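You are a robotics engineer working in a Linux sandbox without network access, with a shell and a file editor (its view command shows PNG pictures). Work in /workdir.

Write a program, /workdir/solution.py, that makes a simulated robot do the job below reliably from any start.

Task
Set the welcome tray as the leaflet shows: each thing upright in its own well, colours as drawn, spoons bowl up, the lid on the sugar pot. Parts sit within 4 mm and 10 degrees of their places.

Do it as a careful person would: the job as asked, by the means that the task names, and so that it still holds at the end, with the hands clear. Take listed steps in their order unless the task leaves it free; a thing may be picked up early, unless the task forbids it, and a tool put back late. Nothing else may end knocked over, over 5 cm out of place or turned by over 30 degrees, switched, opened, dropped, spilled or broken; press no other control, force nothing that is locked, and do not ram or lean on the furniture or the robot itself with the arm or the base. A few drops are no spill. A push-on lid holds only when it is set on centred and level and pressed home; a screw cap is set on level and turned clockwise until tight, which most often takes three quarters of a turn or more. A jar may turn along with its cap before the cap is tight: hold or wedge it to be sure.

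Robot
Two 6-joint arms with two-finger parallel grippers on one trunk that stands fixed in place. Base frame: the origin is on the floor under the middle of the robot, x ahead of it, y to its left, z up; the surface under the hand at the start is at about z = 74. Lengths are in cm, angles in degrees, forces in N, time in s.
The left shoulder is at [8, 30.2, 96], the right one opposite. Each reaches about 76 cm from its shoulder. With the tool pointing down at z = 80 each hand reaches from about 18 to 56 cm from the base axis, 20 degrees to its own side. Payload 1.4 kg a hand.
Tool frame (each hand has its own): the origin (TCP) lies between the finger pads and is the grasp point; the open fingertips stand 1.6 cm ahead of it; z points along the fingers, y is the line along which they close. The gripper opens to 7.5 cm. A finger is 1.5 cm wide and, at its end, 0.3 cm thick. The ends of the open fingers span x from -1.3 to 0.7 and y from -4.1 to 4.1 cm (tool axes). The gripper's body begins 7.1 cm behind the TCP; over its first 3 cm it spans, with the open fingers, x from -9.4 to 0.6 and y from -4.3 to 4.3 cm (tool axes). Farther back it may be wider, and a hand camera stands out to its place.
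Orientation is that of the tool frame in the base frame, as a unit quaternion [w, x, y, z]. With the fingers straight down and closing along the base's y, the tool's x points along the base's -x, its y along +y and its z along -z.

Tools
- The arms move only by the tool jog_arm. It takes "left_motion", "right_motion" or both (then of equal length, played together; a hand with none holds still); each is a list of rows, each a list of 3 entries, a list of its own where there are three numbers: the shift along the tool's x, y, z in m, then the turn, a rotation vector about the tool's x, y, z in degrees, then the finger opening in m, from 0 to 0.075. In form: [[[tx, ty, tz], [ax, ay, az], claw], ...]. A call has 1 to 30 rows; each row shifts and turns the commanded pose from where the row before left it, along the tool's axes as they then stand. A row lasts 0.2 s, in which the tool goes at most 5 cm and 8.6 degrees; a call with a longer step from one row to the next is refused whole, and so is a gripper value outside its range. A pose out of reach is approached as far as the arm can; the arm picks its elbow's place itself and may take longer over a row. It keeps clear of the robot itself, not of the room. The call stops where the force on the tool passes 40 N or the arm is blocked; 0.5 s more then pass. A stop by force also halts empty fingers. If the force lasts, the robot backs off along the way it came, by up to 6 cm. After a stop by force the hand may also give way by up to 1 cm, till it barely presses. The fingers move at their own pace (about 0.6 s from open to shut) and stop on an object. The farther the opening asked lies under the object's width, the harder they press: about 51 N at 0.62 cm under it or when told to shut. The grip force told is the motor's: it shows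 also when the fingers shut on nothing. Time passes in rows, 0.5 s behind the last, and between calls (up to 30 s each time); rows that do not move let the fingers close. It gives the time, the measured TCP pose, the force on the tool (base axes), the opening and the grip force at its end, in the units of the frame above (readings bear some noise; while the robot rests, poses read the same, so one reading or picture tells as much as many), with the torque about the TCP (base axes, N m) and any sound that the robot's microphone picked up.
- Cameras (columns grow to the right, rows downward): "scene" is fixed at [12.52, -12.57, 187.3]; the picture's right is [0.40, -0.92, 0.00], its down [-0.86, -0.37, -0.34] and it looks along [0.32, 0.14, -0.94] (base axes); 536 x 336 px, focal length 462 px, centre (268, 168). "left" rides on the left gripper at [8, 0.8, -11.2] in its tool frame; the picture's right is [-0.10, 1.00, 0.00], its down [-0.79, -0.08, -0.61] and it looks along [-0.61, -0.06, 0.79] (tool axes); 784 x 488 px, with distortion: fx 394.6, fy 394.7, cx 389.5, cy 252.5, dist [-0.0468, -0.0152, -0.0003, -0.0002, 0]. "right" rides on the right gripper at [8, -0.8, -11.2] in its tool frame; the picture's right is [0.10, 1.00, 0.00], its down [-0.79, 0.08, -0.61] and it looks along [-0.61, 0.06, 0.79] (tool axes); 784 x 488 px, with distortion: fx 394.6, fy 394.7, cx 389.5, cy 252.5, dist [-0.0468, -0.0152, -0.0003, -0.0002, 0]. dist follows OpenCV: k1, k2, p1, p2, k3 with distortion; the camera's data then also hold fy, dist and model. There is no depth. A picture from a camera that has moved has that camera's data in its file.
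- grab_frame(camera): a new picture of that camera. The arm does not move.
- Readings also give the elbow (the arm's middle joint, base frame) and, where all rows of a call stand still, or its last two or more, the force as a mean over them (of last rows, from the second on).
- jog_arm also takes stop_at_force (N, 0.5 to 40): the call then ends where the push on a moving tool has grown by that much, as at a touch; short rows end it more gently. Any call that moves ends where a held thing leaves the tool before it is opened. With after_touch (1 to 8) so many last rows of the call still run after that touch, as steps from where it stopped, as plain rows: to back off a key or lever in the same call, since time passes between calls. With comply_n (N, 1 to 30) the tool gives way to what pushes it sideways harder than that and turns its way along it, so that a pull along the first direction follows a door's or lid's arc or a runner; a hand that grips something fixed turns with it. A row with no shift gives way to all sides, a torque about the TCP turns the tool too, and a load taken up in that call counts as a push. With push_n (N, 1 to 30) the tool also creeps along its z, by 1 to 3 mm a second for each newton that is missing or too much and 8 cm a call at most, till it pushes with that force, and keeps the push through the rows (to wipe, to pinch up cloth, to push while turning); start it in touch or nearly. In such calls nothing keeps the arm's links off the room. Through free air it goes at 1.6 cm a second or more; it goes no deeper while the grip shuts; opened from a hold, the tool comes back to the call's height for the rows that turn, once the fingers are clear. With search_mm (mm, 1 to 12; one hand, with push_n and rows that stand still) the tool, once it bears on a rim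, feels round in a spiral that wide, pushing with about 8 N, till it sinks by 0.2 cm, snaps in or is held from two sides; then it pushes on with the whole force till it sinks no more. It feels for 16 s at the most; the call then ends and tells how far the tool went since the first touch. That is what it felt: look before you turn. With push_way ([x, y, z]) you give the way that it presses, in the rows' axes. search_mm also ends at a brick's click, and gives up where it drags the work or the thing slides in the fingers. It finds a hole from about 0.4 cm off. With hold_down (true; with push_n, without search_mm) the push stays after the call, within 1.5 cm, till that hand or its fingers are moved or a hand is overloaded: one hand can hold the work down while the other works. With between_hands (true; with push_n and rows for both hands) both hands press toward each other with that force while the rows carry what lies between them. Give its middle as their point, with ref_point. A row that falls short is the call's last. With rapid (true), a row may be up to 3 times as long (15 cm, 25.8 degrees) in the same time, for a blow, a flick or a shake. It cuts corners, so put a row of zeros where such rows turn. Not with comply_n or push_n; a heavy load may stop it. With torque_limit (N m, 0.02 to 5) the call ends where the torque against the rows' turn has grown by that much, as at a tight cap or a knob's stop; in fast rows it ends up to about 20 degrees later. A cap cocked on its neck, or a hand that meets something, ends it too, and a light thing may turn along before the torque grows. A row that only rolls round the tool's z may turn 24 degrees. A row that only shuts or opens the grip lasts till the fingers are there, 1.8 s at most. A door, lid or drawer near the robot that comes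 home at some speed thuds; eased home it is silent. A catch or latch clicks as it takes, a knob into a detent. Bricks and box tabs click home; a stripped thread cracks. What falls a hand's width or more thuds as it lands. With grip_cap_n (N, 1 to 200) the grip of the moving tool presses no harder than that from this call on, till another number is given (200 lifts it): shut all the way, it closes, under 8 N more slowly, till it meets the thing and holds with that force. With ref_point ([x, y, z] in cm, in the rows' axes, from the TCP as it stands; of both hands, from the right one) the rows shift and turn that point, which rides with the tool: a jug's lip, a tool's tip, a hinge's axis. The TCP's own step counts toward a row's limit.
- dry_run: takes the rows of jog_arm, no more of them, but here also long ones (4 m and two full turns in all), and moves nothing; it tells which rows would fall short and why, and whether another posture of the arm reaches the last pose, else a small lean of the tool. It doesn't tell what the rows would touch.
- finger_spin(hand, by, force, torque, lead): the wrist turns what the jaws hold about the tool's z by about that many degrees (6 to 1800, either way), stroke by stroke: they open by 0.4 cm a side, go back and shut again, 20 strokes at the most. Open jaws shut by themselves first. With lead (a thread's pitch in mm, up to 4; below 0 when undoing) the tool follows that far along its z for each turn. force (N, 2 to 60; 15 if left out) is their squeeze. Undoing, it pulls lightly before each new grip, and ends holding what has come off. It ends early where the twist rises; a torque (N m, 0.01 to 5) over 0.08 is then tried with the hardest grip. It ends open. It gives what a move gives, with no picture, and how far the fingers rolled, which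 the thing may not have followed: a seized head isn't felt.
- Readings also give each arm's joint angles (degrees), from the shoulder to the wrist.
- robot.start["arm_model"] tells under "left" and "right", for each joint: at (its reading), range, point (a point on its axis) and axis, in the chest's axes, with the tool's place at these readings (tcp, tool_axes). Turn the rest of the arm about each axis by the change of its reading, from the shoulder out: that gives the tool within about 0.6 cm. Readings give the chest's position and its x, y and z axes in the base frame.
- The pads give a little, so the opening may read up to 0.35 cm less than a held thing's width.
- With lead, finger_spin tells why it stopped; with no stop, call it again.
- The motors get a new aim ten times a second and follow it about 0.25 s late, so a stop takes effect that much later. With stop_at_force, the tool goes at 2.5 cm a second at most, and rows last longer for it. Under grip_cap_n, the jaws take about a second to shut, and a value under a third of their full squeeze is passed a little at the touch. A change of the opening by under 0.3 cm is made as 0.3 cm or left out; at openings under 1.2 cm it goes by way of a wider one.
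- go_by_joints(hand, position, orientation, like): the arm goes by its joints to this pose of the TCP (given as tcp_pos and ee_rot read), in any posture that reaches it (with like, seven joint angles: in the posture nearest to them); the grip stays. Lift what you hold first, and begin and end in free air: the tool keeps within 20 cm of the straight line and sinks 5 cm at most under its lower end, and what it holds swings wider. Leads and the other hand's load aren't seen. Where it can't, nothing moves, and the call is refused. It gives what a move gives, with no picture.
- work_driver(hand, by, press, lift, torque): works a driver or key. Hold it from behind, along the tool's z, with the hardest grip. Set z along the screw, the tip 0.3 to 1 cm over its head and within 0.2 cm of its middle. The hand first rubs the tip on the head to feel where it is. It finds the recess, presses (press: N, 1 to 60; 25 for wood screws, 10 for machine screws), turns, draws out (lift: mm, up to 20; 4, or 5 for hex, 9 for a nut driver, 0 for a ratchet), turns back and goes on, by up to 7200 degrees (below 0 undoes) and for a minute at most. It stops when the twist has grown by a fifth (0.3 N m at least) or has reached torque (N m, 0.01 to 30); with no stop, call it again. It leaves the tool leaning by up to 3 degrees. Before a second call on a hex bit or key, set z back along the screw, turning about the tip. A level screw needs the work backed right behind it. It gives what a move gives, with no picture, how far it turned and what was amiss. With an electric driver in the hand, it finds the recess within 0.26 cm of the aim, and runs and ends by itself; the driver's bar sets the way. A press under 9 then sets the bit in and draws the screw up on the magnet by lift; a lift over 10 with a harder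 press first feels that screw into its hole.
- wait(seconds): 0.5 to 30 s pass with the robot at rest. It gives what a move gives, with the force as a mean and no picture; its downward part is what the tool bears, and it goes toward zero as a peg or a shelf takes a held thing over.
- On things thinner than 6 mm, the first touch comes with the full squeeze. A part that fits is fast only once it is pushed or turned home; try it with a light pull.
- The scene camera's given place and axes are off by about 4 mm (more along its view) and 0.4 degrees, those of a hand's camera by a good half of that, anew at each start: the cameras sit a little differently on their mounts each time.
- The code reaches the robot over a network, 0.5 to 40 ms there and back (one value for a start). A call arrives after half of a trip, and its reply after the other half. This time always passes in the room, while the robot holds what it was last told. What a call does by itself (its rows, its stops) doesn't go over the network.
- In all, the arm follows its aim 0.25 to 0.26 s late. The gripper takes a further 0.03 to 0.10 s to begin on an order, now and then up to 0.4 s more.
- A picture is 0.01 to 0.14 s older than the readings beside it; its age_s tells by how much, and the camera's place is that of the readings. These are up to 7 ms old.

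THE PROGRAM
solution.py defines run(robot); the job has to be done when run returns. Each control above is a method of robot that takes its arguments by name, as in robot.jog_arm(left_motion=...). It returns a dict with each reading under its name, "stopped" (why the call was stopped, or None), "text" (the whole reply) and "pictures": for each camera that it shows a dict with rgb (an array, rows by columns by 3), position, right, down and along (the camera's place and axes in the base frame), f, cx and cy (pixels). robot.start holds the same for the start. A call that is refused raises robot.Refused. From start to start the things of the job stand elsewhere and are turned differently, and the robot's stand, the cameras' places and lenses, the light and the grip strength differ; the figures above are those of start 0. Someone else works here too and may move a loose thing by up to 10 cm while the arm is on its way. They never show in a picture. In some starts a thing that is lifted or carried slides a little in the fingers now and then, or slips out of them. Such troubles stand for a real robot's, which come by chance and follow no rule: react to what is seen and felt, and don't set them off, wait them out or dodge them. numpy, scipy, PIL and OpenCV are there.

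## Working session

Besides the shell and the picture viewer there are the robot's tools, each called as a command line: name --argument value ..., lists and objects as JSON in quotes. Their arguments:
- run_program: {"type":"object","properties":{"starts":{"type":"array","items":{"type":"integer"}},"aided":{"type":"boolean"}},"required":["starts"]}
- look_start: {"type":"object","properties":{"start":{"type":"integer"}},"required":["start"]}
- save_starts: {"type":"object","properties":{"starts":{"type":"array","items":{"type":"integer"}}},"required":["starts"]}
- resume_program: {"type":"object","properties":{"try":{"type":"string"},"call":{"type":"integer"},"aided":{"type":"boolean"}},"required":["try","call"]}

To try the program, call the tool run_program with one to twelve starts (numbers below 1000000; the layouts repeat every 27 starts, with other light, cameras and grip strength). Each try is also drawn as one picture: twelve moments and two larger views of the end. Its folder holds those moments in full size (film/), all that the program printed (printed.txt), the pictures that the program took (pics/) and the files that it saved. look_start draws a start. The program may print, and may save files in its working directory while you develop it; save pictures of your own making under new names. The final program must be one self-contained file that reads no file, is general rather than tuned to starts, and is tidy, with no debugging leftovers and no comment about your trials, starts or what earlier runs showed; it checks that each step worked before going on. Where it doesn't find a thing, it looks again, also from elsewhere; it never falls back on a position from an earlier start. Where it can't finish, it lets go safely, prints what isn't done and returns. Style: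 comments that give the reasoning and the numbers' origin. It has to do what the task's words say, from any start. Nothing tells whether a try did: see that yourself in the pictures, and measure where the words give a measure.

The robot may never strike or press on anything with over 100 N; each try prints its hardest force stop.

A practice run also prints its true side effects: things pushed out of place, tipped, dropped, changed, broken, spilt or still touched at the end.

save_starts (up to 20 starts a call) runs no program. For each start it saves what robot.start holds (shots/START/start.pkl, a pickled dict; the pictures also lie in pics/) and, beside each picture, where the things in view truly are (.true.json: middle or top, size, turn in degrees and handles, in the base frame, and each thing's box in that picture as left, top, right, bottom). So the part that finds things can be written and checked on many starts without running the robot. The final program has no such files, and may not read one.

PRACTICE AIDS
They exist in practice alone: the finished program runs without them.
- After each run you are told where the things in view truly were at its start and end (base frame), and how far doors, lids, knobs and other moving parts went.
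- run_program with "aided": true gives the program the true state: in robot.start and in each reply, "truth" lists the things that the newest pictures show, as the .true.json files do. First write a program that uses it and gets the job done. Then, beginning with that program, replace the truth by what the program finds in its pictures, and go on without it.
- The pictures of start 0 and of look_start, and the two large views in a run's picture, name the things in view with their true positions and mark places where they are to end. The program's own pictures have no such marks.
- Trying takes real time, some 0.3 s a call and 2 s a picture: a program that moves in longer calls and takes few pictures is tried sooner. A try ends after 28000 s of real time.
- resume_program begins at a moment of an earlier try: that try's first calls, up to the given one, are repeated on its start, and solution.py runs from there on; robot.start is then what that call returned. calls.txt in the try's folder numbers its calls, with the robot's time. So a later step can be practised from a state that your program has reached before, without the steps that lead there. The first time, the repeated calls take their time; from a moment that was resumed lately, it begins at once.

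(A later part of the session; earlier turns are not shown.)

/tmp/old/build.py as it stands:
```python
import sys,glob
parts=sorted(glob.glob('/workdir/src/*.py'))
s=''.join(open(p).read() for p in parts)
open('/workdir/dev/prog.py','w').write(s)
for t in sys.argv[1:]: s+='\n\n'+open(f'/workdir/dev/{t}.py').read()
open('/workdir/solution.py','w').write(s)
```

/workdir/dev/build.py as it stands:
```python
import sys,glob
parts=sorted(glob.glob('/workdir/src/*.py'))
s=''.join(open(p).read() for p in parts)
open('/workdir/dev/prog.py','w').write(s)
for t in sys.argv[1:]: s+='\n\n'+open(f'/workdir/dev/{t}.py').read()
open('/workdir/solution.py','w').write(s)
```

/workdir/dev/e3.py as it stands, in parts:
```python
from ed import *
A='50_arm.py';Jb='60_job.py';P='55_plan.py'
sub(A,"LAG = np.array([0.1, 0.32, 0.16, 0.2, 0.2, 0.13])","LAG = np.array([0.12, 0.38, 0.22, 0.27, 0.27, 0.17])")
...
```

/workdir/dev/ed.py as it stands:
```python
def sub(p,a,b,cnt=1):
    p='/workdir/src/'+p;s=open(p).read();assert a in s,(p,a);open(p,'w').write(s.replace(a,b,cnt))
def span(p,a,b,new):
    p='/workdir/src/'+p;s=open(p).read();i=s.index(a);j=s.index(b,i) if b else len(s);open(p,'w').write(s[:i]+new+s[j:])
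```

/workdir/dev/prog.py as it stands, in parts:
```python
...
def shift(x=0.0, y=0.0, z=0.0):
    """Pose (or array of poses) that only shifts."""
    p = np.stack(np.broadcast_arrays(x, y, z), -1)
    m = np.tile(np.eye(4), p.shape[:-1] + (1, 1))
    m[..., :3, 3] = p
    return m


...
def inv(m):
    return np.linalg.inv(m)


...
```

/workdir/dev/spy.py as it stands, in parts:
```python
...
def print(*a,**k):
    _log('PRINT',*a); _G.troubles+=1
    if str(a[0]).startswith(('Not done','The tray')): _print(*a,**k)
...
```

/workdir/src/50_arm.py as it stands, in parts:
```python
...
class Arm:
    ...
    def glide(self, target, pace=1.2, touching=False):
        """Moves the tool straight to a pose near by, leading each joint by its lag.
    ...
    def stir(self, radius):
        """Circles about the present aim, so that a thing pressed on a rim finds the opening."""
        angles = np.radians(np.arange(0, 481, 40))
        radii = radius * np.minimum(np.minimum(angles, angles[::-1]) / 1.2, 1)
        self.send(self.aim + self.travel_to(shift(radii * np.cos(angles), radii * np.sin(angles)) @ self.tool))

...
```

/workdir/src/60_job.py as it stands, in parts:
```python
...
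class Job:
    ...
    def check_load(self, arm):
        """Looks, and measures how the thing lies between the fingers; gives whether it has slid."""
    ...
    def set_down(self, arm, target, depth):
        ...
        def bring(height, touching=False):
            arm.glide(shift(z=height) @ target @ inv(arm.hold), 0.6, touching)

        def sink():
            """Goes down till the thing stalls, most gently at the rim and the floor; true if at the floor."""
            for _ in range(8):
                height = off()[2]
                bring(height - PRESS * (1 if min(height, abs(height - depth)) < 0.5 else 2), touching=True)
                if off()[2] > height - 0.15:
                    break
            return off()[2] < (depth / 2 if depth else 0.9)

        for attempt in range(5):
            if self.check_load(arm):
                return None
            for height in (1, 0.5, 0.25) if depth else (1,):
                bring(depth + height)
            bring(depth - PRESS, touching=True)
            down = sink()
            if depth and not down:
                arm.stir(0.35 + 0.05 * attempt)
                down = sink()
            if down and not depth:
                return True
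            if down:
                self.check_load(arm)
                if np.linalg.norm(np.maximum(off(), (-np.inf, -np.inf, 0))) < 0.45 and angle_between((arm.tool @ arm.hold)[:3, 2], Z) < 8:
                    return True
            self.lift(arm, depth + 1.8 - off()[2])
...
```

```bash
cd /workdir/dev; cat /tmp/l19.txt; cat > /tmp/e1.py <<'EOF'
from ed import *
sub('60_job.py', '''            arm.glide(shift(z=height) @ target @ inv(arm.hold), 0.6, touching)

        def sink():''', '''            arm.glide(shift(*aside, height) @ target @ inv(arm.hold), 0.6, touching)

        def sink():''')
sub('60_job.py', '''        for attempt in range(5):
            if self.check_load(arm):
                return None
            for height in (1, 0.5, 0.25) if depth else (1,):''', '''        # An error of measurement would spoil every attempt alike, so the later ones aim a little aside.
        for aside in ((0, 0), (0, 0), (0.25, 0), (-0.12, 0.22), (-0.12, -0.22)):
            if self.check_load(arm):
                return None
            for height in (1, 0.5, 0.25) if depth else (1,):''')
sub('60_job.py', '''arm.stir(0.35 + 0.05 * attempt)''', '''arm.stir(0.4)''')
EOF
grep -n "stir" /workdir/runs/040_start*/log.txt | head -20; for s in 18 7 13 19; do python sm.py -q $s | tail -32; done
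```

```text
48  left  moved 0.28  109/0.57 d0.03,0.05  165/0.85 d0.27,0.27
50  left  moved 0.27  164/0.82 d0.07,0.10
52  left  moved 0.24  164/0.82 d0.05,0.06
54  left  moved 0.24  158/0.82 d0.05,0.05
56  left  moved 0.21  164/0.82 d0.01,0.04
69  left  moved 0.14  27/0.82 d0.02,0.03
70  left  moved 0.14  1/0.04 d0.05,0.03  26/0.96 d0.09,0.12  26/0.96 d0.10,0.10
72  left  moved 0.36  92/0.61 d0.05,0.04  129/0.83 d0.21,0.19
93  left  moved 0.11  4/0.12 d0.00,0.01  8/0.25 d0.10,0.19  28/0.74 d1.33,0.02
94  left  moved 0.11  1/0.03 d0.00,0.00  5/0.17 d0.09,0.15  28/0.80 d1.36,0.04
97  left  moved 0.16  100/0.63 d0.04,0.13  115/0.73 d0.11,0.14
98  left  moved 0.08  85/0.56 d0.05,0.02  100/0.66 d0.16,0.08
105  right  moved 0.00  9/0.17 d0.02,0.04  22/0.42 d0.04,0.12  44/0.85 d0.52,0.26
106  right  moved 0.00  20/0.39 d0.02,0.06  22/0.43 d0.03,0.09  46/0.88 d0.46,0.21
113  right  moved 0.25  39/0.51 d0.03,0.05  50/0.64 d0.22,0.34
114  right  moved 0.20  37/0.53 d0.02,0.03  41/0.59 d0.11,0.12  60/0.76 d0.96,0.04
121  right  moved 0.01  18/0.22 d0.02,0.03  48/0.58 d0.10,0.15  48/0.58 d0.18,0.06
139  right  moved 0.03  8/0.08 d0.02,0.03  57/0.59 d0.07,0.19  63/0.66 d0.43,0.20
188  left  moved 0.02  9/0.14 d0.03,0.06  29/0.46 d0.10,0.14  59/0.94 d0.65,0.04
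201  left  moved 0.09  106/0.52 d0.02,0.01  129/0.63 d0.11,0.04
204  left  moved 0.01  2/0.03 d0.01,0.01  24/0.33 d0.08,0.16  66/0.96 d0.96,0.12
208  left  moved 0.02  94/0.58 d0.03,0.05  95/0.58 d0.07,0.07  110/0.68 d0.60,0.04
209  right  moved 0.03  29/0.37 d0.02,0.05  34/0.44 d0.02,0.11  59/0.80 d1.00,0.16
225  right  moved 0.03  58/0.72 d0.03,0.04  69/0.86 d0.06,0.10
242  right  moved 0.08  49/0.55 d0.01,0.05  66/0.74 d0.10,0.18
248  right  moved 0.01  71/0.53 d0.03,0.02  71/0.53 d0.04,0.02  83/0.62 d0.56,0.07
250  right  moved 0.01  40/0.42 d0.02,0.04  48/0.50 d0.08,0.11  72/0.74 d0.58,0.09
040_start19 cpu 37 [0.46 0.66 0.82 0.88]
/workdir/runs/040_start13/log.txt:180: 242    stir 0.35 [ 6.    2.56 77.21]
/workdir/runs/040_start13/log.txt:191: 252    stir 0.39999999999999997 [ 5.89  2.69 76.31]
/workdir/runs/040_start13/log.txt:469: 566    stir 0.35 [-0.85  1.96 75.97]
/workdir/runs/040_start13/log.txt:669: 802    stir 0.35 [-7.57 10.47 76.14]
/workdir/runs/040_start13/log.txt:781: 950    stir 0.35 [-7.66  0.32 76.3 ]
/workdir/runs/040_start18/log.txt:157: 212    stir 0.35 [ 6.06  2.65 76.08]
/workdir/runs/040_start18/log.txt:385: 479    stir 0.35 [-0.88 14.33 76.09]
/workdir/runs/040_start18/log.txt:454: 557    stir 0.35 [-0.78  1.89 75.98]
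/workdir/runs/040_start18/log.txt:549: 671    stir 0.35 [  0.08 -11.36  77.3 ]
/workdir/runs/040_start18/log.txt:560: 681    stir 0.39999999999999997 [ -0.53 -11.37  76.34]
/workdir/runs/040_start18/log.txt:608: 737    stir 0.35 [ -0.43 -15.37  76.4 ]
/workdir/runs/040_start18/log.txt:734: 888    stir 0.35 [-7.61  0.32 76.19]
/workdir/runs/040_start19/log.txt:112: 170    stir 0.35 [ 6.41 13.93 77.24]
/workdir/runs/040_start19/log.txt:123: 180    stir 0.39999999999999997 [ 6.44 13.75 77.28]
/workdir/runs/040_start19/log.txt:134: 190    stir 0.44999999999999996 [ 6.45 13.78 77.25]
/workdir/runs/040_start19/log.txt:145: 200    stir 0.5 [ 6.47 13.73 77.26]
/workdir/runs/040_start19/log.txt:156: 210    stir 0.55 [ 6.57 13.72 77.28]
/workdir/runs/040_start19/log.txt:229: 296    stir 0.35 [ 5.88  8.62 76.16]
/workdir/runs/040_start19/log.txt:712: 849    stir 0.35 [ -0.47 -15.29  76.42]
/workdir/runs/040_start19/log.txt:745: 889    stir 0.35 [-7.7  15.27 76.28]
## 040_start18 1009 END cpu 213
526 purple jam: L36w4.0 ! the purple jam needs another grip; L36w4.0 >36 * True purple jam c0.39 s0.72 d0.09 err[-0.05 0.09 -0.01] tilt 0/0
641 spoon 1: R25w2.1 >25 ** True spoon 1 c-0.05 s0.81 d0.10 err[ 0.  0.1 -0.02] tilt 2/2
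693 spoon 2: R25w2.1 ! the right arm does not reach there; R35w2.1 >36 * True spoon 2 c0.06 s0.94 d0.27 err[ 0.02 -0.11 -0.02] tilt 4/2
899 cup 1: R12w5.7 ! the cup is not where it was; S R24w5.7 >24 True cup 1 c0.20 s0.63 d0.08 err[-0.12 0.04 0.11] tilt 1/0
## 040_start7  951 END cpu 235
  86   RECONSIDERED teal capsule s0.42 c0.42 t180 h70 -> s0.71 c0.49 t84 h-171
122 green tea: L24w2.2 ~ purple jam s0.33 c0.49 t0 h89 -> s0.60 c0.29 t90 h-89; >24 True green tea c0.74 s0.96 d0.06 err[-0.04 0.1 -0.02] tilt 0/0
196 shortbread 1: L46w3.0 ~ purple jam s0.31 c0.35 t90 h-85 -> s0.46 c0.49 t0 h174; >46 * True shortbread 1 c0.53 s0.78 d0.13 err[-0.06 0.17 -0.03] tilt 0/0
720 gold capsule 2: L-38w3.4 >46 slid None >59 ** True gold capsule 2 c0.56 s0.87 d0.06 err[-0.03 0.01 0.05] tilt 2/0
## 040_start13 1052 END cpu 307
 143   RECONSIDERED teal capsule s0.53 c0.43 t0 h-89 -> s0.53 c0.68 t84 h-60
 143 SEARCHED, missing []
180 green tea: L36w2.2 ~ teal capsule s0.51 c0.54 t0 h162 -> s0.74 c0.71 t84 h-58; >24 True green tea c0.75 s0.95 d0.04 err[-0.07 0.11 0.02] tilt 0/0
217 yellow tea: L36w2.2 >36 ** True yellow tea c0.43 s0.94 d0.05 err[-0.09 0.06 0.05] tilt 1/0
302 shortbread 2: L-35w1.6 >55spot R24w1.6 ~ teal capsule s0.48 c0.51 t84 h-67 -> s0.91 c0.66 t0 h72; >24 True shortbread 2 c0.63 s0.68 d0.52 err[-0.04 0.05 0.03] tilt 1/0
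374 milk: R36w4.2 ~ teal capsule s0.49 c0.39 t84 h-60 -> s0.88 c0.54 t84 h63; >36 True milk c0.68 s0.81 d0.18 err[-0.05 0.01 -0.02] tilt 0/0
466 red jam: L0w4.0 ~ teal capsule s0.57 c0.59 t84 h67 -> s0.74 c0.71 t0 h-93; >0 True red jam c0.37 s0.79 d0.05 err[ 0.01 0.13 -0.03] tilt 0/0
813 gold capsule 2: r r L-21w3.4 ~ gold capsule s0.63 c0.68 t84 h172 -> s0.73 c0.76 t84 h-5; ! the gold capsule needs another grip; L-29w3.4 ~ gold capsule s0.65 c0.65 t84 h-5 -> s0.83 c0.66 t84 h170; ! the gold capsule needs another grip; r r L-6w3.4 ! the gold capsule had to be looked at from elsewhere; r r R-6w3.4 >-6spot R-29w3.4 >55 True gold capsule 2 c0.60 s0.84 d0.15 err[-0.02 0.03 0.07] tilt 2/0
## 040_start19 1190 END cpu 276
  85   RECONSIDERED gold capsule s0.58 c0.62 t84 h-9 -> s0.65 c0.67 t84 h174
 145 SEARCHED, missing []
145 blue tea: L24w4.6 >24 *****False ! the blue tea does not go down there; >26spot R24w4.6 >24 True blue tea c0.72 s0.99 d0.05 err[-0.01 0.07 -0.05] tilt 0/0
347 shortbread 1: R24w1.6 ~ red jam s0.25 c0.52 t0 h147 -> s0.55 c0.64 t90 h49; >24 True shortbread 1 c0.36 s0.83 d0.07 err[-0.06 0.09 0.01] tilt 0/0
383 shortbread 2: L24w3.0 ! the shortbread is not where it was; ~ red jam s0.52 c0.67 t90 h-127 -> s0.85 c0.77 t0 h-84; S L12w3.0 >12spot R24w1.6 r r >24 True shortbread 2 c0.60 s0.86 d0.04 err[-0.03 -0.02 -0.02] tilt 0/0
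651 purple jam: R36w4.0 ! the purple jam needs another grip; R36w4.0 >36 True purple jam c0.36 s0.71 d0.02 err[-0.01 0.04 -0.03] tilt 0/0
939 gold capsule 2: L-6w3.4 ! the gold capsule had to be looked at from elsewhere; R-6w3.4 >-6spot R-38w3.4 ! the gold capsule needs another grip; R-29w3.4 >55 True gold capsule 2 c0.57 s0.65 d0.12 err[-0.02 0.07 -0.01] tilt 0/0
```

```bash
cd /workdir/dev; PYTHONPATH=.:$PYTHONPATH python /tmp/e1.py; python build.py rec spy; python -c "import prog"
```

```text
(no output)
```

run_program --starts '[26,1,3,4]' --aided true

```text
start 26: the program ran to its end; ended at 1651 s after 1091 calls; force stops 0; side effects: none; picture: runs/041_start26/film.png
truly, at the start (base frame, cm): blue tea carton middle [56.5, 10.9, 78.4], turned -90.0 degrees; green tea carton middle [57.4, 28.9, 78.4], turned 156.0 degrees; yellow tea carton middle [59.4, 17.8, 78.4], turned 62.0 degrees; shortbread packet middle [35.5, 21.4, 79.0], turned 81.0 degrees; shortbread packet middle [52.2, 29.0, 79.0], turned -124.0 degrees; small milk bottle middle [47.2, 11.7, 79.8], turned 86.0 degrees; mini red jam jar middle [40.4, 23.9, 77.4], turned -19.0 degrees; mini orange jam jar middle [31.7, -4.1, 77.4], turned -118.0 degrees; mini purple jam jar middle [47.2, 19.9, 77.4], turned -43.0 degrees; gold coffee capsule middle [29.7, 25.7, 76.7], turned -166.0 degrees; teal coffee capsule middle [28.6, 3.9, 76.7], turned 36.0 degrees; gold coffee capsule middle [46.7, 28.4, 76.7], turned 88.0 degrees; teal coffee capsule middle [36.7, 12.7, 76.7], turned -41.0 degrees; blue rimmed cup middle [31.1, -18.7, 78.1], turned -101.0 degrees; coffee spoon middle [57.4, -35.2, 80.9], turned -90.0 degrees; blue rimmed cup middle [29.6, -32.8, 78.1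], turned 10.0 degrees
truly, at the end (base frame, cm): blue tea carton middle [54.3, 1.6, 79.0], turned -90.0 degrees; green tea carton middle [54.3, -4.1, 79.0], turned 90.0 degrees; yellow tea carton middle [54.3, -9.9, 79.0], turned 90.0 degrees; shortbread packet middle [54.2, -16.1, 79.6], turned 90.0 degrees; shortbread packet middle [54.2, -20.6, 79.6], turned 89.0 degrees; small milk bottle middle [54.2, -26.6, 80.4], turned 53.0 degrees; mini red jam jar middle [47.5, 1.6, 78.2], turned 15.0 degrees; mini orange jam jar middle [47.5, -4.6, 78.2], turned -175.0 degrees; mini purple jam jar middle [47.5, -10.8, 78.2], turned -52.0 degrees; gold coffee capsule middle [40.7, 2.7, 77.7], turned -117.0 degrees; teal coffee capsule middle [40.7, -2.2, 77.7], turned 31.0 degrees; gold coffee capsule middle [40.7, -7.4, 77.7], turned 19.0 degrees; teal coffee capsule middle [40.8, -12.4, 77.7], turned -32.0 degrees; blue rimmed cup middle [39.9, -18.4, 79.1], turned -179.0 degrees; coffee spoon middle [47.7, -23.9, 81.0], turned -90.0 degrees; blue rimmed cup middle [39.9, -26.6, 79.1], turned 180.0 degrees
The tray is set.

start 1: the program ran to its end; ended at 1639 s after 1072 calls; force stops 0; side effects: none; picture: runs/041_start1/film.png
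truly, at the start (base frame, cm): blue tea carton middle [56.5, 5.9, 78.4], turned -90.0 degrees; green tea carton middle [54.9, 24.9, 78.4], turned -165.0 degrees; yellow tea carton middle [55.3, 17.9, 78.4], turned 12.0 degrees; shortbread packet middle [45.3, 30.6, 74.8], turned 4.0 degrees; shortbread packet middle [31.5, 14.8, 79.0], turned 18.0 degrees; small milk bottle middle [50.9, 7.1, 79.8], turned -143.0 degrees; mini red jam jar middle [44.8, 13.8, 77.4], turned 73.0 degrees; mini orange jam jar middle [28.2, 1.6, 77.4], turned 162.0 degrees; mini purple jam jar middle [40.0, 21.5, 77.4], turned -90.0 degrees; gold coffee capsule middle [32.9, 21.3, 76.7], turned -116.0 degrees; teal coffee capsule middle [30.5, 8.1, 76.7], turned 65.0 degrees; gold coffee capsule middle [24.6, -4.7, 75.5], turned 89.0 degrees; teal coffee capsule middle [28.4, -15.0, 76.7], turned 80.0 degrees; blue rimmed cup middle [30.8, -47.1, 78.1], turned 176.0 degrees; coffee spoon middle [57.4, -40.2, 80.9], turned -90.0 degrees; blue rimmed cup middle [35.9, -56.2, 78.1], turned 147.0 degrees
truly, at the end (base frame, cm): blue tea carton middle [54.3, -3.4, 79.0], turned -90.0 degrees; green tea carton middle [54.3, -9.2, 79.0], turned -90.0 degrees; yellow tea carton middle [54.2, -14.9, 79.0], turned -90.0 degrees; shortbread packet middle [54.3, -25.4, 79.6], turned -90.0 degrees; shortbread packet middle [54.2, -21.1, 79.6], turned -90.0 degrees; small milk bottle middle [54.3, -31.7, 80.4], turned -163.0 degrees; mini red jam jar middle [47.5, -3.3, 78.2], turned 49.0 degrees; mini orange jam jar middle [47.6, -9.5, 78.2], turned 129.0 degrees; mini purple jam jar middle [47.6, -15.7, 78.2], turned -155.0 degrees; gold coffee capsule middle [40.7, -2.4, 77.7], turned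 -146.0 degrees; teal coffee capsule middle [40.7, -17.2, 77.7], turned 28.0 degrees; gold coffee capsule middle [40.7, -12.4, 77.7], turned -177.0 degrees; teal coffee capsule middle [40.7, -7.2, 77.7], turned 143.0 degrees; blue rimmed cup middle [39.9, -31.4, 79.1], turned 176.0 degrees; coffee spoon middle [47.8, -28.9, 81.0], turned -90.0 degrees; blue rimmed cup middle [39.9, -23.3, 79.1], turned -178.0 degrees
The tray is set.

start 3: the program ran to its end; ended at 1377 s after 951 calls; force stops 0; side effects: none; picture: runs/041_start3/film.png
truly, at the start (base frame, cm): blue tea carton middle [51.5, 20.9, 78.4], turned -90.0 degrees; green tea carton middle [52.6, 47.0, 76.3], turned 177.0 degrees; yellow tea carton middle [51.8, 27.7, 78.4], turned 108.0 degrees; shortbread packet middle [40.8, 37.6, 79.0], turned 20.0 degrees; shortbread packet middle [23.7, 46.5, 74.8], turned 4.0 degrees; small milk bottle middle [41.9, 19.4, 79.8], turned -170.0 degrees; mini red jam jar middle [46.4, 30.5, 77.4], turned -104.0 degrees; mini orange jam jar middle [32.7, 27.8, 77.4], turned -116.0 degrees; mini purple jam jar middle [27.3, 8.5, 77.4], turned 118.0 degrees; gold coffee capsule middle [28.6, 33.9, 76.7], turned 175.0 degrees; teal coffee capsule middle [23.1, 2.3, 76.7], turned 78.0 degrees; gold coffee capsule middle [34.9, 36.1, 76.7], turned 145.0 degrees; teal coffee capsule middle [26.4, 25.8, 76.7], turned 107.0 degrees; blue rimmed cup middle [23.0, -6.6, 78.1], turned 172.0 degrees; coffee spoon middle [52.4, -25.2, 80.9], turned -90.0 degrees; blue rimmed cup middle [23.4, -41.3, 78.1], turned 71.0 degrees
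truly, at the end (base frame, cm): blue tea carton middle [49.1, 11.6, 79.0], turned -90.0 degrees; green tea carton middle [49.2, 6.0, 79.0], turned -90.0 degrees; yellow tea carton middle [49.2, 0.1, 79.0], turned 90.0 degrees; shortbread packet middle [49.2, -6.2, 79.6], turned -90.0 degrees; shortbread packet middle [49.2, -10.6, 79.6], turned -90.0 degrees; small milk bottle middle [49.3, -16.7, 80.4], turned 175.0 degrees; mini red jam jar middle [42.4, 11.6, 78.2], turned -131.0 degrees; mini orange jam jar middle [42.3, 5.5, 78.2], turned 100.0 degrees; mini purple jam jar middle [42.3, -0.6, 78.2], turned -41.0 degrees; gold coffee capsule middle [35.5, 2.7, 77.7], turned 42.0 degrees; teal coffee capsule middle [35.5, 7.8, 77.7], turned -58.0 degrees; gold coffee capsule middle [35.6, 12.8, 77.7], turned 106.0 degrees; teal coffee capsule middle [35.6, -2.4, 77.7], turned -17.0 degrees; blue rimmed cup middle [34.8, -8.3, 79.1], turned 179.0 degrees; coffee spoon middle [42.9, -17.8, 81.0], turned -90.0 degrees; blue rimmed cup middle [34.8, -16.4, 79.1], turned 174.0 degrees
The tray is set.

start 4: the program ran to its end; ended at 1642 s after 1059 calls; force stops 0; side effects: none; picture: runs/041_start4/film.png
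truly, at the start (base frame, cm): blue tea carton middle [53.1, 19.5, 78.4], turned -10.0 degrees; green tea carton middle [51.5, 36.5, 78.4], turned -90.0 degrees; yellow tea carton middle [49.6, 26.2, 78.4], turned -168.0 degrees; shortbread packet middle [32.0, 46.6, 74.8], turned 153.0 degrees; shortbread packet middle [42.0, 29.7, 79.0], turned 165.0 degrees; small milk bottle middle [43.5, 22.0, 79.8], turned -90.0 degrees; mini red jam jar middle [28.0, 34.6, 77.4], turned -113.0 degrees; mini orange jam jar middle [37.1, 21.2, 77.4], turned 141.0 degrees; mini purple jam jar middle [35.0, 36.5, 77.4], turned -90.0 degrees; gold coffee capsule middle [43.3, 44.6, 75.6], turned -179.0 degrees; teal coffee capsule middle [23.9, 22.5, 76.7], turned 5.0 degrees; gold coffee capsule middle [44.5, 34.5, 76.7], turned -4.0 degrees; teal coffee capsule middle [26.2, 4.3, 76.7], turned -10.0 degrees; blue rimmed cup middle [40.3, -47.6, 77.5], turned -154.0 degrees; coffee spoon middle [52.4, -25.2, 80.9], turned -90.0 degrees; blue rimmed cup middle [22.1, -43.0, 78.1], turned 141.0 degrees
truly, at the end (base frame, cm): blue tea carton middle [49.3, 11.6, 79.0], turned -90.0 degrees; green tea carton middle [49.3, 5.8, 79.0], turned 90.0 degrees; yellow tea carton middle [49.3, 0.1, 79.0], turned 90.0 degrees; shortbread packet middle [49.3, -10.5, 79.6], turned 89.0 degrees; shortbread packet middle [49.2, -6.2, 79.6], turned 89.0 degrees; small milk bottle middle [49.3, -16.7, 80.4], turned -101.0 degrees; mini red jam jar middle [42.5, 11.7, 78.2], turned 125.0 degrees; mini orange jam jar middle [42.5, 5.4, 78.2], turned 108.0 degrees; mini purple jam jar middle [42.5, -0.7, 78.2], turned -168.0 degrees; gold coffee capsule middle [35.7, 2.7, 77.7], turned 28.0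 degrees; teal coffee capsule middle [35.7, -2.4, 77.7], turned -101.0 degrees; gold coffee capsule middle [35.7, 12.7, 77.7], turned 113.0 degrees; teal coffee capsule middle [35.7, 7.6, 77.7], turned -146.0 degrees; blue rimmed cup middle [34.9, -16.6, 79.1], turned 180.0 degrees; coffee spoon middle [43.0, -17.9, 81.0], turned -90.0 degrees; blue rimmed cup middle [34.7, -8.4, 79.1], turned -179.0 degrees
The tray is set.
```

```bash
cd /workdir/dev; for s in 26 1 3 4; do python sm.py -q $s | tail -32; done; python - <<'EOF'
import cv2,glob,numpy as np
ims=[]
for s in (26,1,3,4):
    im=cv2.imread(f'/workdir/runs/041_start{s}/film.png');print(im.shape)
    f=sorted(glob.glob(f'/workdir/runs/041_start{s}/film/*'));print(f[-3:])
    ims.append(cv2.imread(f[-1]))
print([i.shape for i in ims])
cv2.imwrite('/tmp/a.png',np.vstack([np.hstack(ims[:2]),np.hstack(ims[2:])]))
EOF
```

```text
## 041_start26 1091 END cpu 222
565 purple jam: L36w4.0 ~ purple jam s0.38 c0.55 t0 h46 -> s0.54 c0.47 t90 h28; ! the purple jam needs another grip; L0w4.0 ~ purple jam s0.33 c0.01 t90 h25 -> s0.72 c0.45 t0 h13; ! the purple jam needs another grip; L36w4.0 >36 True purple jam c0.28 s0.64 d0.15 err[-0.08 0.1 -0.02] tilt 0/0
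## 041_start1 1072 END cpu 230
84 blue tea: L36w4.6 ! the blue tea had to be looked at from elsewhere; L46w4.6 >46 * True blue tea c0.53 s0.88 d0.20 err[-0.05 0.1  0.02] tilt 0/0
280 shortbread 2: L-35w3.0 >55spot slid None >68spot S L-15w1.6 >75spot R-0w1.6 >0 True shortbread 2 c0.57 s0.82 d0.10 err[-0.07 0.01 0.05] tilt 1/180
869 gold capsule 2: L-6w3.4 >-6spot slid None >-12spot L-38w3.4 >46 True gold capsule 2 c0.41 s0.81 d0.11 err[-0.06 0.05 0.01] tilt 1/0
## 041_start3  951 END cpu 196
121 green tea: L30w2.2 ! the green tea had to be looked at from elsewhere; L15w2.2 >15spot R-35w2.2 >55 True green tea c0.49 s0.98 d0.05 err[ 0.  0.03 -0.01] tilt 0/0
853 cup 1: R24w5.7 ! the cup needs another grip; R12w5.7 >12 True cup 1 c0.27 s0.65 d0.13 err[-0.  0.07 0.08] tilt 0/0
## 041_start4 1059 END cpu 244
156 yellow tea: L24w2.2 >24 ** True yellow tea c0.72 s0.95 d0.04 err[-0.02 0.02 -0.02] tilt 0/0
509 pot: R9w5.2 ! the pot had to be looked at from elsewhere; L7w5.2 >-15 True pot c0.55 s0.67 d0.06 [-0.12 -5.5 78.25] 
772 gold capsule 2: L-29w3.4 >55 ****False ! the gold capsule does not go down there; >-19spot slid None >-7spot L-38w3.4 ! the gold capsule slipped out of the fingers; S L-38w3.4 >46 True gold capsule 2 c0.70 s0.90 d0.09 err[-0.05 0.06 0.05] tilt 1/0
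(1000, 1280, 3)
['/workdir/runs/041_start26/film/09_1191s.png', '/workdir/runs/041_start26/film/10_1466s.png', '/workdir/runs/041_start26/film/11_1651s.png']
(1000, 1280, 3)
['/workdir/runs/041_start1/film/09_1135s.png', '/workdir/runs/041_start1/film/10_1403s.png', '/workdir/runs/041_start1/film/11_1639s.png']
(1000, 1280, 3)
['/workdir/runs/041_start3/film/09_1014s.png', '/workdir/runs/041_start3/film/10_1186s.png', '/workdir/runs/041_start3/film/11_1377s.png']
(1000, 1280, 3)
['/workdir/runs/041_start4/film/09_1200s.png', '/workdir/runs/041_start4/film/10_1479s.png', '/workdir/runs/041_start4/film/11_1642s.png']
[(400, 640, 3), (400, 640, 3), (400, 640, 3), (400, 640, 3)]
```

View /tmp/a.png

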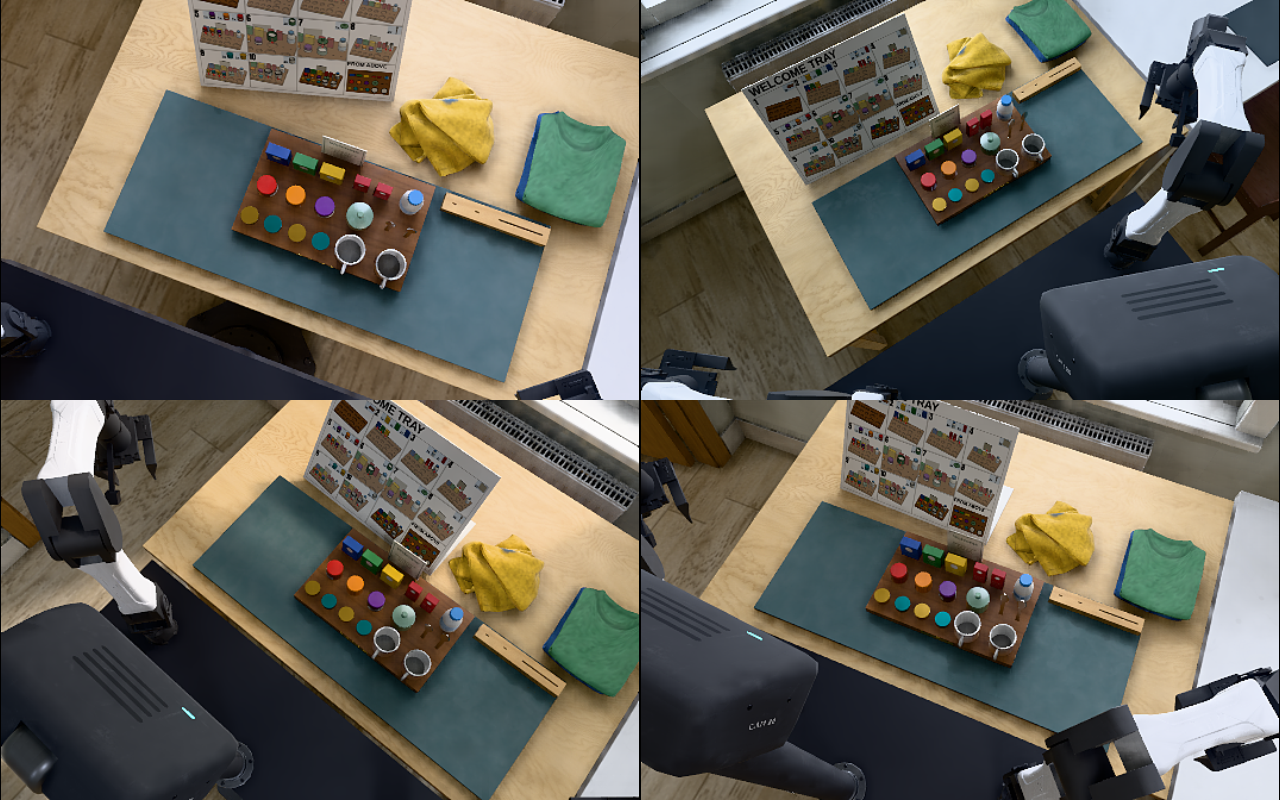

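```bash
cd /workdir/dev; cat sm.py; cat spy.py | head -120; cat ../src/25_kinds.py
```

```text
# one line per step ; -q: only steps with something odd
import sys,re,glob
def rd(r): return r if '/' in r else '/workdir/runs/'+r if 'start' in r else sorted(glob.glob(f'/workdir/runs/*_start{r}'))[-1]
quiet='-q' in sys.argv
for r in [a for a in sys.argv[1:] if a!='-q']:
    t=open(rd(r)+'/log.txt').read();print('##',rd(r).split('/')[-1],t.strip().split('\n')[-1])
    B=re.split(r'\n(?= *\d+ ===== )',t)
    for l in B[0].split('\n'):
        if re.search('PRINT|Error|SEARCHED|RECONS',l): print(l)
    for b in B[1:]:
        L=b.split('\n');o=[L[0].replace('===== ','').split(' cpu')[0].strip()+':'];st=0;odd=False;last=''
        for i,l in enumerate(L[1:]):
            if 'PICK' in l:
                m=re.search(r'PICK (.*) (left|right).*lean (\S+) w(\S+)',l);o.append(('' if m[1] in o[0] else f'({m[1]})')+f'{m[2][0].upper()}{m[3]}w{m[4]}')
            elif ' stir' in l: st+=1
            elif ' PUT' in l: st=0;o.append('>'+re.search(r'lean (\S+)',l)[1]+('' if re.search(r'\] (1\.\d|0\.\d) lean',l) else 'spot'))
            elif ' DOWN' in l:
                o.append('*'*st+('' if 'True' in l else l.split()[2]));odd|=st>1 or 'True' not in l;st=0
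                c=[x for x in L[i+1:i+9] if 'confirm' in x];last=c[0] if c else ''
            elif 'SLID' in l: o.append('slid');odd=True
            elif 'PRINT' in l: o.append('*'*st+'!'+l.split('PRINT')[1].split(':',1)[-1]+';');st=0;odd|='tray is set' not in l
            elif 'RECONS' in l: o.append('~'+l.split('RECONSIDERED')[1]+';');odd=True
            elif 'REFUSED' in l: o.append('r')
            elif 'SEARCHED' in l: o.append('S'+l.split('missing')[1].replace(' []',''))
            elif 'Error' in l or 'ABORT' in l: o.append(l);odd=True
        if last: o.append(re.sub(r'\[[^\]]*\] ?(?=err)','',re.split(r'(?=True|False|None)',last)[1]).replace('  ',' '));odd|='True' not in last
        if odd or not quiet: print(' '.join(x for x in o if x))
# ---- dev logging
import traceback as _tb
np.set_printoptions(precision=2,suppress=True,linewidth=200)
_NAME={'blue tea carton':'blue tea','green tea carton':'green tea','yellow tea carton':'yellow tea','shortbread packet':'shortbread','small milk bottle':'milk','mini red jam jar':'red jam','mini orange jam jar':'orange jam','mini purple jam jar':'purple jam','gold coffee capsule':'gold capsule','teal coffee capsule':'teal capsule','blue rimmed cup':'cup','coffee spoon':'spoon','green sugar pot':'pot','sugar pot lid':'lid','welcome card':'card'}
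class _G: f=None; R=None; J=None; o=None; pic=0; al=[]; troubles=0; budget=2200; maxtr=14
class _Abort(BaseException): pass
def _log(*a): _print(f'{_G.R.n:4d}',*a,file=_G.f,flush=True)
_print=print
def print(*a,**k):
    _log('PRINT',*a); _G.troubles+=1
    if str(a[0]).startswith(('Not done','The tray')): _print(*a,**k)
def _wrap(cls,name,after=None,before=None):
    f=getattr(cls,name)
    def g(self,*a,**k):
        b=before(self,*a,**k) if before else None
        r=f(self,*a,**k)
        if after: after(self,r,b,*a,**k)
        return r
    setattr(cls,name,g)
def _truth(th):
    T=_G.R.truth
    if not T: return ''
    if _G.o is None:
        sp=[t for t in _G.R.start['truth'] if t['name']=='coffee spoon']
        if not sp: return ''
        s=max(sp,key=lambda t:t['centre'][1])
        _G.o=np.array([round((s['centre'][0]-2.4)/5)*5+2.4-9.55+.3,round((s['centre'][1]+.2)/5)*5-.2+23.0-.27,0])
    c=[t for t in T if _NAME.get(t['name'])==th.name]
    if not c: return ''
    p=th.centre+(1.05*th.pose[:3,0] if th.name=='cup' else 0)
    t=min(c,key=lambda t:np.linalg.norm(t['centre']-_G.o-p))
    return f"err{p-(t['centre']-_G.o)} tilt {angle_between(th.pose[:3,2],Z):.0f}/{t['tilt']}"
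_align=align
def align(view,guess,doubt,blockers,tries=1):
    r=_align(view,guess,doubt,blockers,tries); _G.al.append(f'{r[1]}/{r[2]:.2f} d{np.linalg.norm(between(guess,view.pose)[:3]):.2f},{np.linalg.norm(between(guess,view.pose)[3:]):.2f}'); return r
def _snap(view=None):
    _G.R.note('state',pic=_G.pic,pose=None if view is None else view.pose,things=[(t.name,t.pose,t.seat) for t in _G.J.things],extra=None if view is None else dict(free=np.packbits(view.free),wf=np.packbits(view.with_fingers),arms={a.name:dict(tool=a.tool,width=a.width,hold=a.hold,load=_G.J.things.index(a.load) if a.load in _G.J.things else None,parked=a.parked,mat=a.mat_rgb) for a in _G.J.arms},base=_G.J.arms[0].base,o=_G.o))
def _a_look(arm,v,b,*a):
    _G.pic+=1; v.pic=_G.pic; _log('  pic',_G.pic,arm.name,*_G.al); _snap(v)
_wrap(Arm,'look',_a_look,lambda *a:_G.al.clear())
_wrap(Arm,'glide',lambda arm,r,b,t,*a,**k:_log('   glide',b,'miss',between(t,arm.tool)[:3],f'{np.linalg.norm(between(t,arm.tool)[3:]):.1f}',(arm.tool@arm.hold)[:3,3] if arm.load else ''),lambda arm,t,*a,**k:between(arm.tool,t)[:3])
_wrap(Arm,'stir',lambda arm,r,b,x:_log('   stir',x,(arm.tool@arm.hold)[:3,3]))
_wrap(Arm,'shut',lambda arm,r,b,*f:_log('  shut',f,arm.width,arm.reply[arm.name+'_finger_force']))
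_wrap(Arm,'allows',lambda arm,r,b,p:None if r else _log('  REFUSED',arm.name,p[-1],arm.pose_at(p[-1])[:3,3]))
_wrap(Arm,'find_fingers',lambda arm,r,b,v:_log('mount',arm.mount[:3,3]-arm.given_mount[:3,3],arm.calibration.state[:24]))
_examine=examine
def examine(*a,**k):
    _G.seen=_examine(*a,**k); return _G.seen
_reconsider=reconsider
def reconsider(t,*a):
    r=_G.seen=_reconsider(t,*a)
    f=lambda t:f"s{t.share:.2f} c{t.colour:.2f} t{angle_between(t.pose[:3,2],Z):.0f} h{np.degrees(np.arctan2(t.pose[1,2],t.pose[0,2])):.0f}"
    if r is not t and angle_between(t.pose[:3,2],r.pose[:3,2])>20: _log('  RECONSIDERED',t.name,f(t),'->',f(r))
    return r
def _a_conf(J,r,b,th,views):
    s=_G.seen
    if s: _log('  confirm',th.name,r,th.seat or '',f'c{s.colour:.2f} s{s.share:.2f} d{np.linalg.norm(s.centre-b):.2f}',th.centre if th.seat else '',_truth(th)); _snap()
def _b_conf(J,th,v):
    _G.seen=None; return th.centre
_wrap(Job,'confirm',_a_conf,_b_conf)
def _a_load(J,r,b,arm,**k):
    m=shift(*arm.load.kind.middle); _log('  load','SLID' if r else '',f's{arm.load.share:.2f} w{arm.width} dh',between(b@m,arm.hold@m),'foot',arm.load.pose[:3,3],_truth(arm.load)); _snap()
_wrap(Job,'check_load',_a_load,lambda J,arm,**k:arm.hold)
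_lean=lambda T:np.degrees(np.arctan2(-T[2,0],-T[2,2]))
_wrap(Job,'approach',None,lambda J,arm,th,pose,g:_log('PICK',th.name,arm.name,th.centre,f"lean {_lean(pose@g['tool']):.0f} w{g['width']} site",apply(g['tool'],np.array([-.2,0,.6])),arm.solve(pose@g['tool']).round()))
_wrap(Job,'set_down',lambda J,r,b,arm,t,d:_log(' DOWN',r,(arm.tool@arm.hold)[:3,3]-t[:3,3]),lambda J,arm,t,d:_log(' PUT',t[:3,3],d,f'lean {_lean(t@inv(arm.hold)):.0f}',arm.solve(t@inv(arm.hold)).round()))
def _check(*a):
    if _G.R.n>_G.budget or _G.troubles>_G.maxtr: raise _Abort()
_wrap(Job,'fulfil',None,lambda J,s:None if J.placed(s) else _log('=====',s,f'cpu {_tm.process_time():.0f}'))
_wrap(Job,'advance',None,_check)
_wrap(Job,'search',lambda J,r,b:(_log('SEARCHED, missing',J.missing),_snap()),lambda J:(_check(),_log('SEARCH',J.missing)))
_wrap(Job,'survey',lambda J,r,b:([_log(' found',t.name,t.seat or '',t.centre,f"c{t.colour:.2f} s{t.share:.2f}",_truth(t)) for t in J.things],_snap()))
_wrap(Job,'__init__',lambda J,*a:setattr(_G,'J',J))
_run=run
def run(robot):
    _G.R=Rec(robot); _G.f=open('log.txt','w')
    if globals().get('_RES'):
        p=_pk.load(open(_RES.rsplit('/',1)[0]+'/log.pkl','rb'))[2]['pictures']
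        _G.R.start={**robot.start,'pictures':{k:{**v,'rgb':cv2.imdecode(v['rgb'],1)} for k,v in p.items()}}
    try: _run(_G.R)
    except _Abort: _log('ABORT'); _print('aborted')
    except Exception: _log(_tb.format_exc()); _print('Error')
    _log('END',f'cpu {_tm.process_time():.0f}')
_wrap(Job,'slot_in',lambda J,r,b,arm,s,t:_log(' DOWN',r,(arm.tool@arm.hold)[:3,3]-SEATS[s][0][:3,3]),lambda J,arm,s,t:_log(' PUT',SEATS[s][0][:3,3],SEATS[s][1],f'lean {t:.0f}',arm.solve(askew(s,t)@inv(arm.hold)).round()))

def _a_wit(J,r,b,arm):
    c=apply(arm.tool@arm.hold,arm.load.kind.middle);e=[c-(a.tool@a.mount)[:3,3] for a in (arm,arm.other)]
    _log('  witness','NONE' if arm.other.parked else f'dist {np.linalg.norm(e[1]):.0f} angle {angle_between(*e):.0f} slant {angle_between(e[1],-Z):.0f}',f'cpu {_tm.process_time()-b:.1f}')
_wrap(Job,'call_witness',_a_wit,lambda *a:_tm.process_time())
# ---- saved states for resume_program
_AF=('play','read','aim','dragged','width','opening','given_mount','mount','mat_rgb','parked','foot_in_base')
def _save(J,step):
    _pk.dump(dict(step=step,n=_G.R.n,pic=_G.pic,o=_G.o,base=J.arms[0].base,rng=J.rng,last=J.last_seen,things=[(t.name,t.pose,t.seat,t.doubted) for t in J.things],
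        arms=[(dict(a.calibration.__dict__),{k:getattr(a,k) for k in _AF},a.lens.__dict__) for a in J.arms]),open(f'job_{_G.R.n}.pk','wb'))
_wrap(Job,'fulfil',None,lambda J,s:None if J.placed(s) else _save(J,s))
def _restore(J,path):
    S=_pk.load(open(path,'rb')); _G.R.n,_G.pic,_G.o=S['n'],S['pic'],S['o']; J.base,J.rng,J.last_seen=S['base'],S['rng'],S['last']
    for n,p,s,d in S['things']:
        J.things.append(Thing(n,p,s)); J.things[-1].doubted=d
    for a,(c,f,l) in zip(J.arms,S['arms']):
        a.calibration.__dict__.update(c); a.__dict__.update(f); a.lens.__dict__.update(l); a.reply=_G.R.start
    return S['step']


# --------------------------------------------------------------------------- the sorts of things

class Kind:
    """The shape and colours of one sort of thing.  Its origin is under its middle, x is its front."""

    def __init__(self, solids, marks=(), rests=(), symmetry=0, lines=()):
        """`marks` are (colour, test of points) pairs, `rests` the ways to lie beside standing upright.

        `symmetry` is how often it looks the same in a full turn about its z; 0 stands for round.
        `lines` are thin plates whose outlines show on its surface.
        """
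        self.solids, self.rests, self.symmetry = solids, [np.eye(4), *rests], symmetry
        self.hull = Solid(np.vstack([s.corners for s in solids]))
        self.height = self.hull.corners[:, 2].max()
        self.middle = np.array([0, 0, self.height / 2])
        self.stands = np.ptp(self.hull.corners[:, 0]) > 1          # a flatter thing falls over
        self.size = np.linalg.norm(self.hull.corners - self.middle, axis=1).max()
        self.outlined = [*solids, *lines]

        # Points on the surface, from a sequence that spreads any number of the first ones evenly.
        faces = np.vstack([s.corners[s.hull.simplices] for s in solids])
        owner = np.concatenate([np.full(len(s.hull.simplices), k) for k, s in enumerate(solids)])
        normals = np.vstack([s.hull.equations[:, :3] for s in solids])
        order = np.lexsort((np.arctan2(normals[:, 1], normals[:, 0]).round(2), normals[:, 2].round(1), owner))
        faces, owner, normals = faces[order], owner[order], normals[order]
        sides = faces[:, 1:] - faces[:, :1]
        area = np.cumsum(np.linalg.norm(np.cross(sides[:, 0], sides[:, 1]), axis=1)) / 2
        draws = (0.5 + np.arange(SKIN)[:, None] * np.array([0.618034, 0.414214, 0.732051])) % 1
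        k, uv = np.searchsorted(area, draws[:, 0] * area[-1]), draws[:, 1:]
        uv = np.where(uv.sum(1, keepdims=True) > 1, 1 - uv, uv)
        self.points = faces[k, 0] + (uv[..., None] * sides[k]).sum(1)
        self.areas = normals[k] * area[-1] / SKIN
        self.colours = np.array([COLOURS.index(s.colour) for s in solids])[owner[k]]
        for colour, test in marks:
            self.colours[test(*self.points.T)] = COLOURS.index(colour)
        self.bare = np.ones((len(SIGHTS), SKIN), bool)        # from which sides no other solid hides a point
        for (j, solid), (row, sight) in itertools.product(enumerate(solids * (len(solids) > 1)), zip(self.bare, SIGHTS)):
            row[owner[k] != j] &= ~solid.hides(np.eye(4), 100 * sight, self.points[owner[k] != j], 0.01)
        corners = self.hull.corners[self.hull.hull.vertices]
        self.bumpers = np.vstack([corners[::1 if len(corners) < 30 else 2], self.points[:120]])


SKIN = 1200
SIGHTS = np.array([turn(Z, 137.5 * k)[:3, :3] @ (np.sqrt(1 - z * z), 0, z) for k, z in enumerate(np.linspace(-1, 1, 200))])
ON_FACE, ON_SIDE, ON_HEAD = turn(Y, 90), turn(X, 90), turn(X, 180)


def carton(depth, width, height, colour, dot_z, dot_radius):
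    """The white dot on both faces tells the top from the bottom."""
    dot = ("white", lambda x, y, z: np.hypot(y, z - dot_z) < dot_radius)
    return Kind([block((-depth / 2, depth / 2), (-width / 2, width / 2), (0, height), colour)], [dot],
                [ON_FACE, ON_SIDE, ON_HEAD], 2)


def jar(colour):
    return Kind([lathe([(1.8, 0), (1.97, 0.2), (1.97, 3.3), (1.8, 3.5)], colour + " jam"),
                 lathe([(2.0, 3.5), (2.0, 4.3), (1.9, 4.4)], colour)], rests=[ON_FACE], lines=[rim(1.9, 4.4, colour)])


def capsule(colour):
    return Kind([lathe([(1.25, 0), (1.42, 0.17), (1.55, 2.88)], colour), lathe([(1.8, 2.88), (1.8, 3.0)], colour)],
                rests=[turn(Y, 84), ON_HEAD])


def rim(radius, height, colour):
    return lathe([(radius, height + 0.03), (radius, height + 0.04)], colour)


def oval(half_x, half_y, low, high, colour):
    a, b = np.radians(grid(np.arange(0, 360, 30), np.arange(-90, 91, 22.5))).T
    return Solid(np.c_[half_x * np.cos(b) * np.cos(a), half_y * np.cos(b) * np.sin(a),
                       (low + high + (high - low) * np.sin(b)) / 2], colour)


def slab(corners, thickness, colour):
    """A plate with these (x, z) corners."""
    return Solid([(x, side * thickness / 2, z) for x, z in corners for side in (1, -1)], colour)


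HANDLE = Kind([slab(corners, 0.55, "white") for corners in (
    [(2.85, 4.3), (2.85, 4.85), (4.4, 4.85), (4.4, 4.3)], [(4.4, 1.8), (4.4, 4.85), (4.95, 4.3), (4.95, 2.35)],
    [(2.85, 1.8), (2.85, 2.35), (4.4, 2.35), (4.4, 1.8)])])
KINDS = {
    **{colour + " tea": carton(2.2, 4.6, 6.4, colour, 4.95, 0.85) for colour in ("blue", "green", "yellow")},
    "shortbread": carton(1.6, 3.0, 7.6, "red", 6.35, 0.58),
    "milk": Kind([lathe([(1.9, 0), (2.1, 0.25), (2.1, 5.9), (1.8, 6.9), (1.3, 7.6)], "white"),
                  lathe([(1.42, 8.05), (1.42, 9.1), (1.35, 9.2)], "sky")], rests=[ON_FACE]),
    "card": Kind([block((-0.1, 0.1), (-4.5, 4.5), (0, 10.5), "paper")], rests=[ON_FACE], symmetry=1,
                 lines=[block((0.13 * side, 0.14 * side), (-4.1, 4.1), (0.4, 10.1), "paper") for side in (1, -1)]),
    **{colour + " jam": jar(colour) for colour in ("red", "orange", "purple")},
    "pot": Kind([lathe([(2.4, 0), (2.6, 0.2), (2.6, 3.9), (2.5, 4.0)], "celadon")],
                [("sugar", lambda x, y, z: (z > 3.9) & (np.hypot(x, y) < 2.2))], [ON_FACE], lines=[rim(2.2, 4.0, "celadon")]),
    "lid": Kind([lathe([(2.05, 0), (2.05, 0.7)], "celadon"), lathe([(2.6, 0.7), (2.6, 1.0), (0.7, 1.45)], "celadon"),
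                 lathe([(0.65, 1.45), (0.65, 2.55), (0.5, 2.7)], "celadon")], rests=[turn(Y, 140)]),
    "spoon": Kind([block((-0.1, 0.1), (-0.4, 0.4), (0, 7.6), "steel"), oval(0.25, 1.1, 7.3, 10.7, "steel")],
                  rests=[ON_FACE], symmetry=1),
    **{colour + " capsule": capsule(colour) for colour in ("gold", "teal")},
    "cup": Kind([lathe([(2.65, 0), (2.85, 0.25), (2.85, 5.7), (2.8, 5.8)], "white"), *HANDLE.solids],
                rests=[turn(X, 90) @ turn(Z, a) for a in (-35, 90, 215)] + [ON_HEAD], symmetry=1, lines=[rim(2.62, 5.8, "white")]),
}
```

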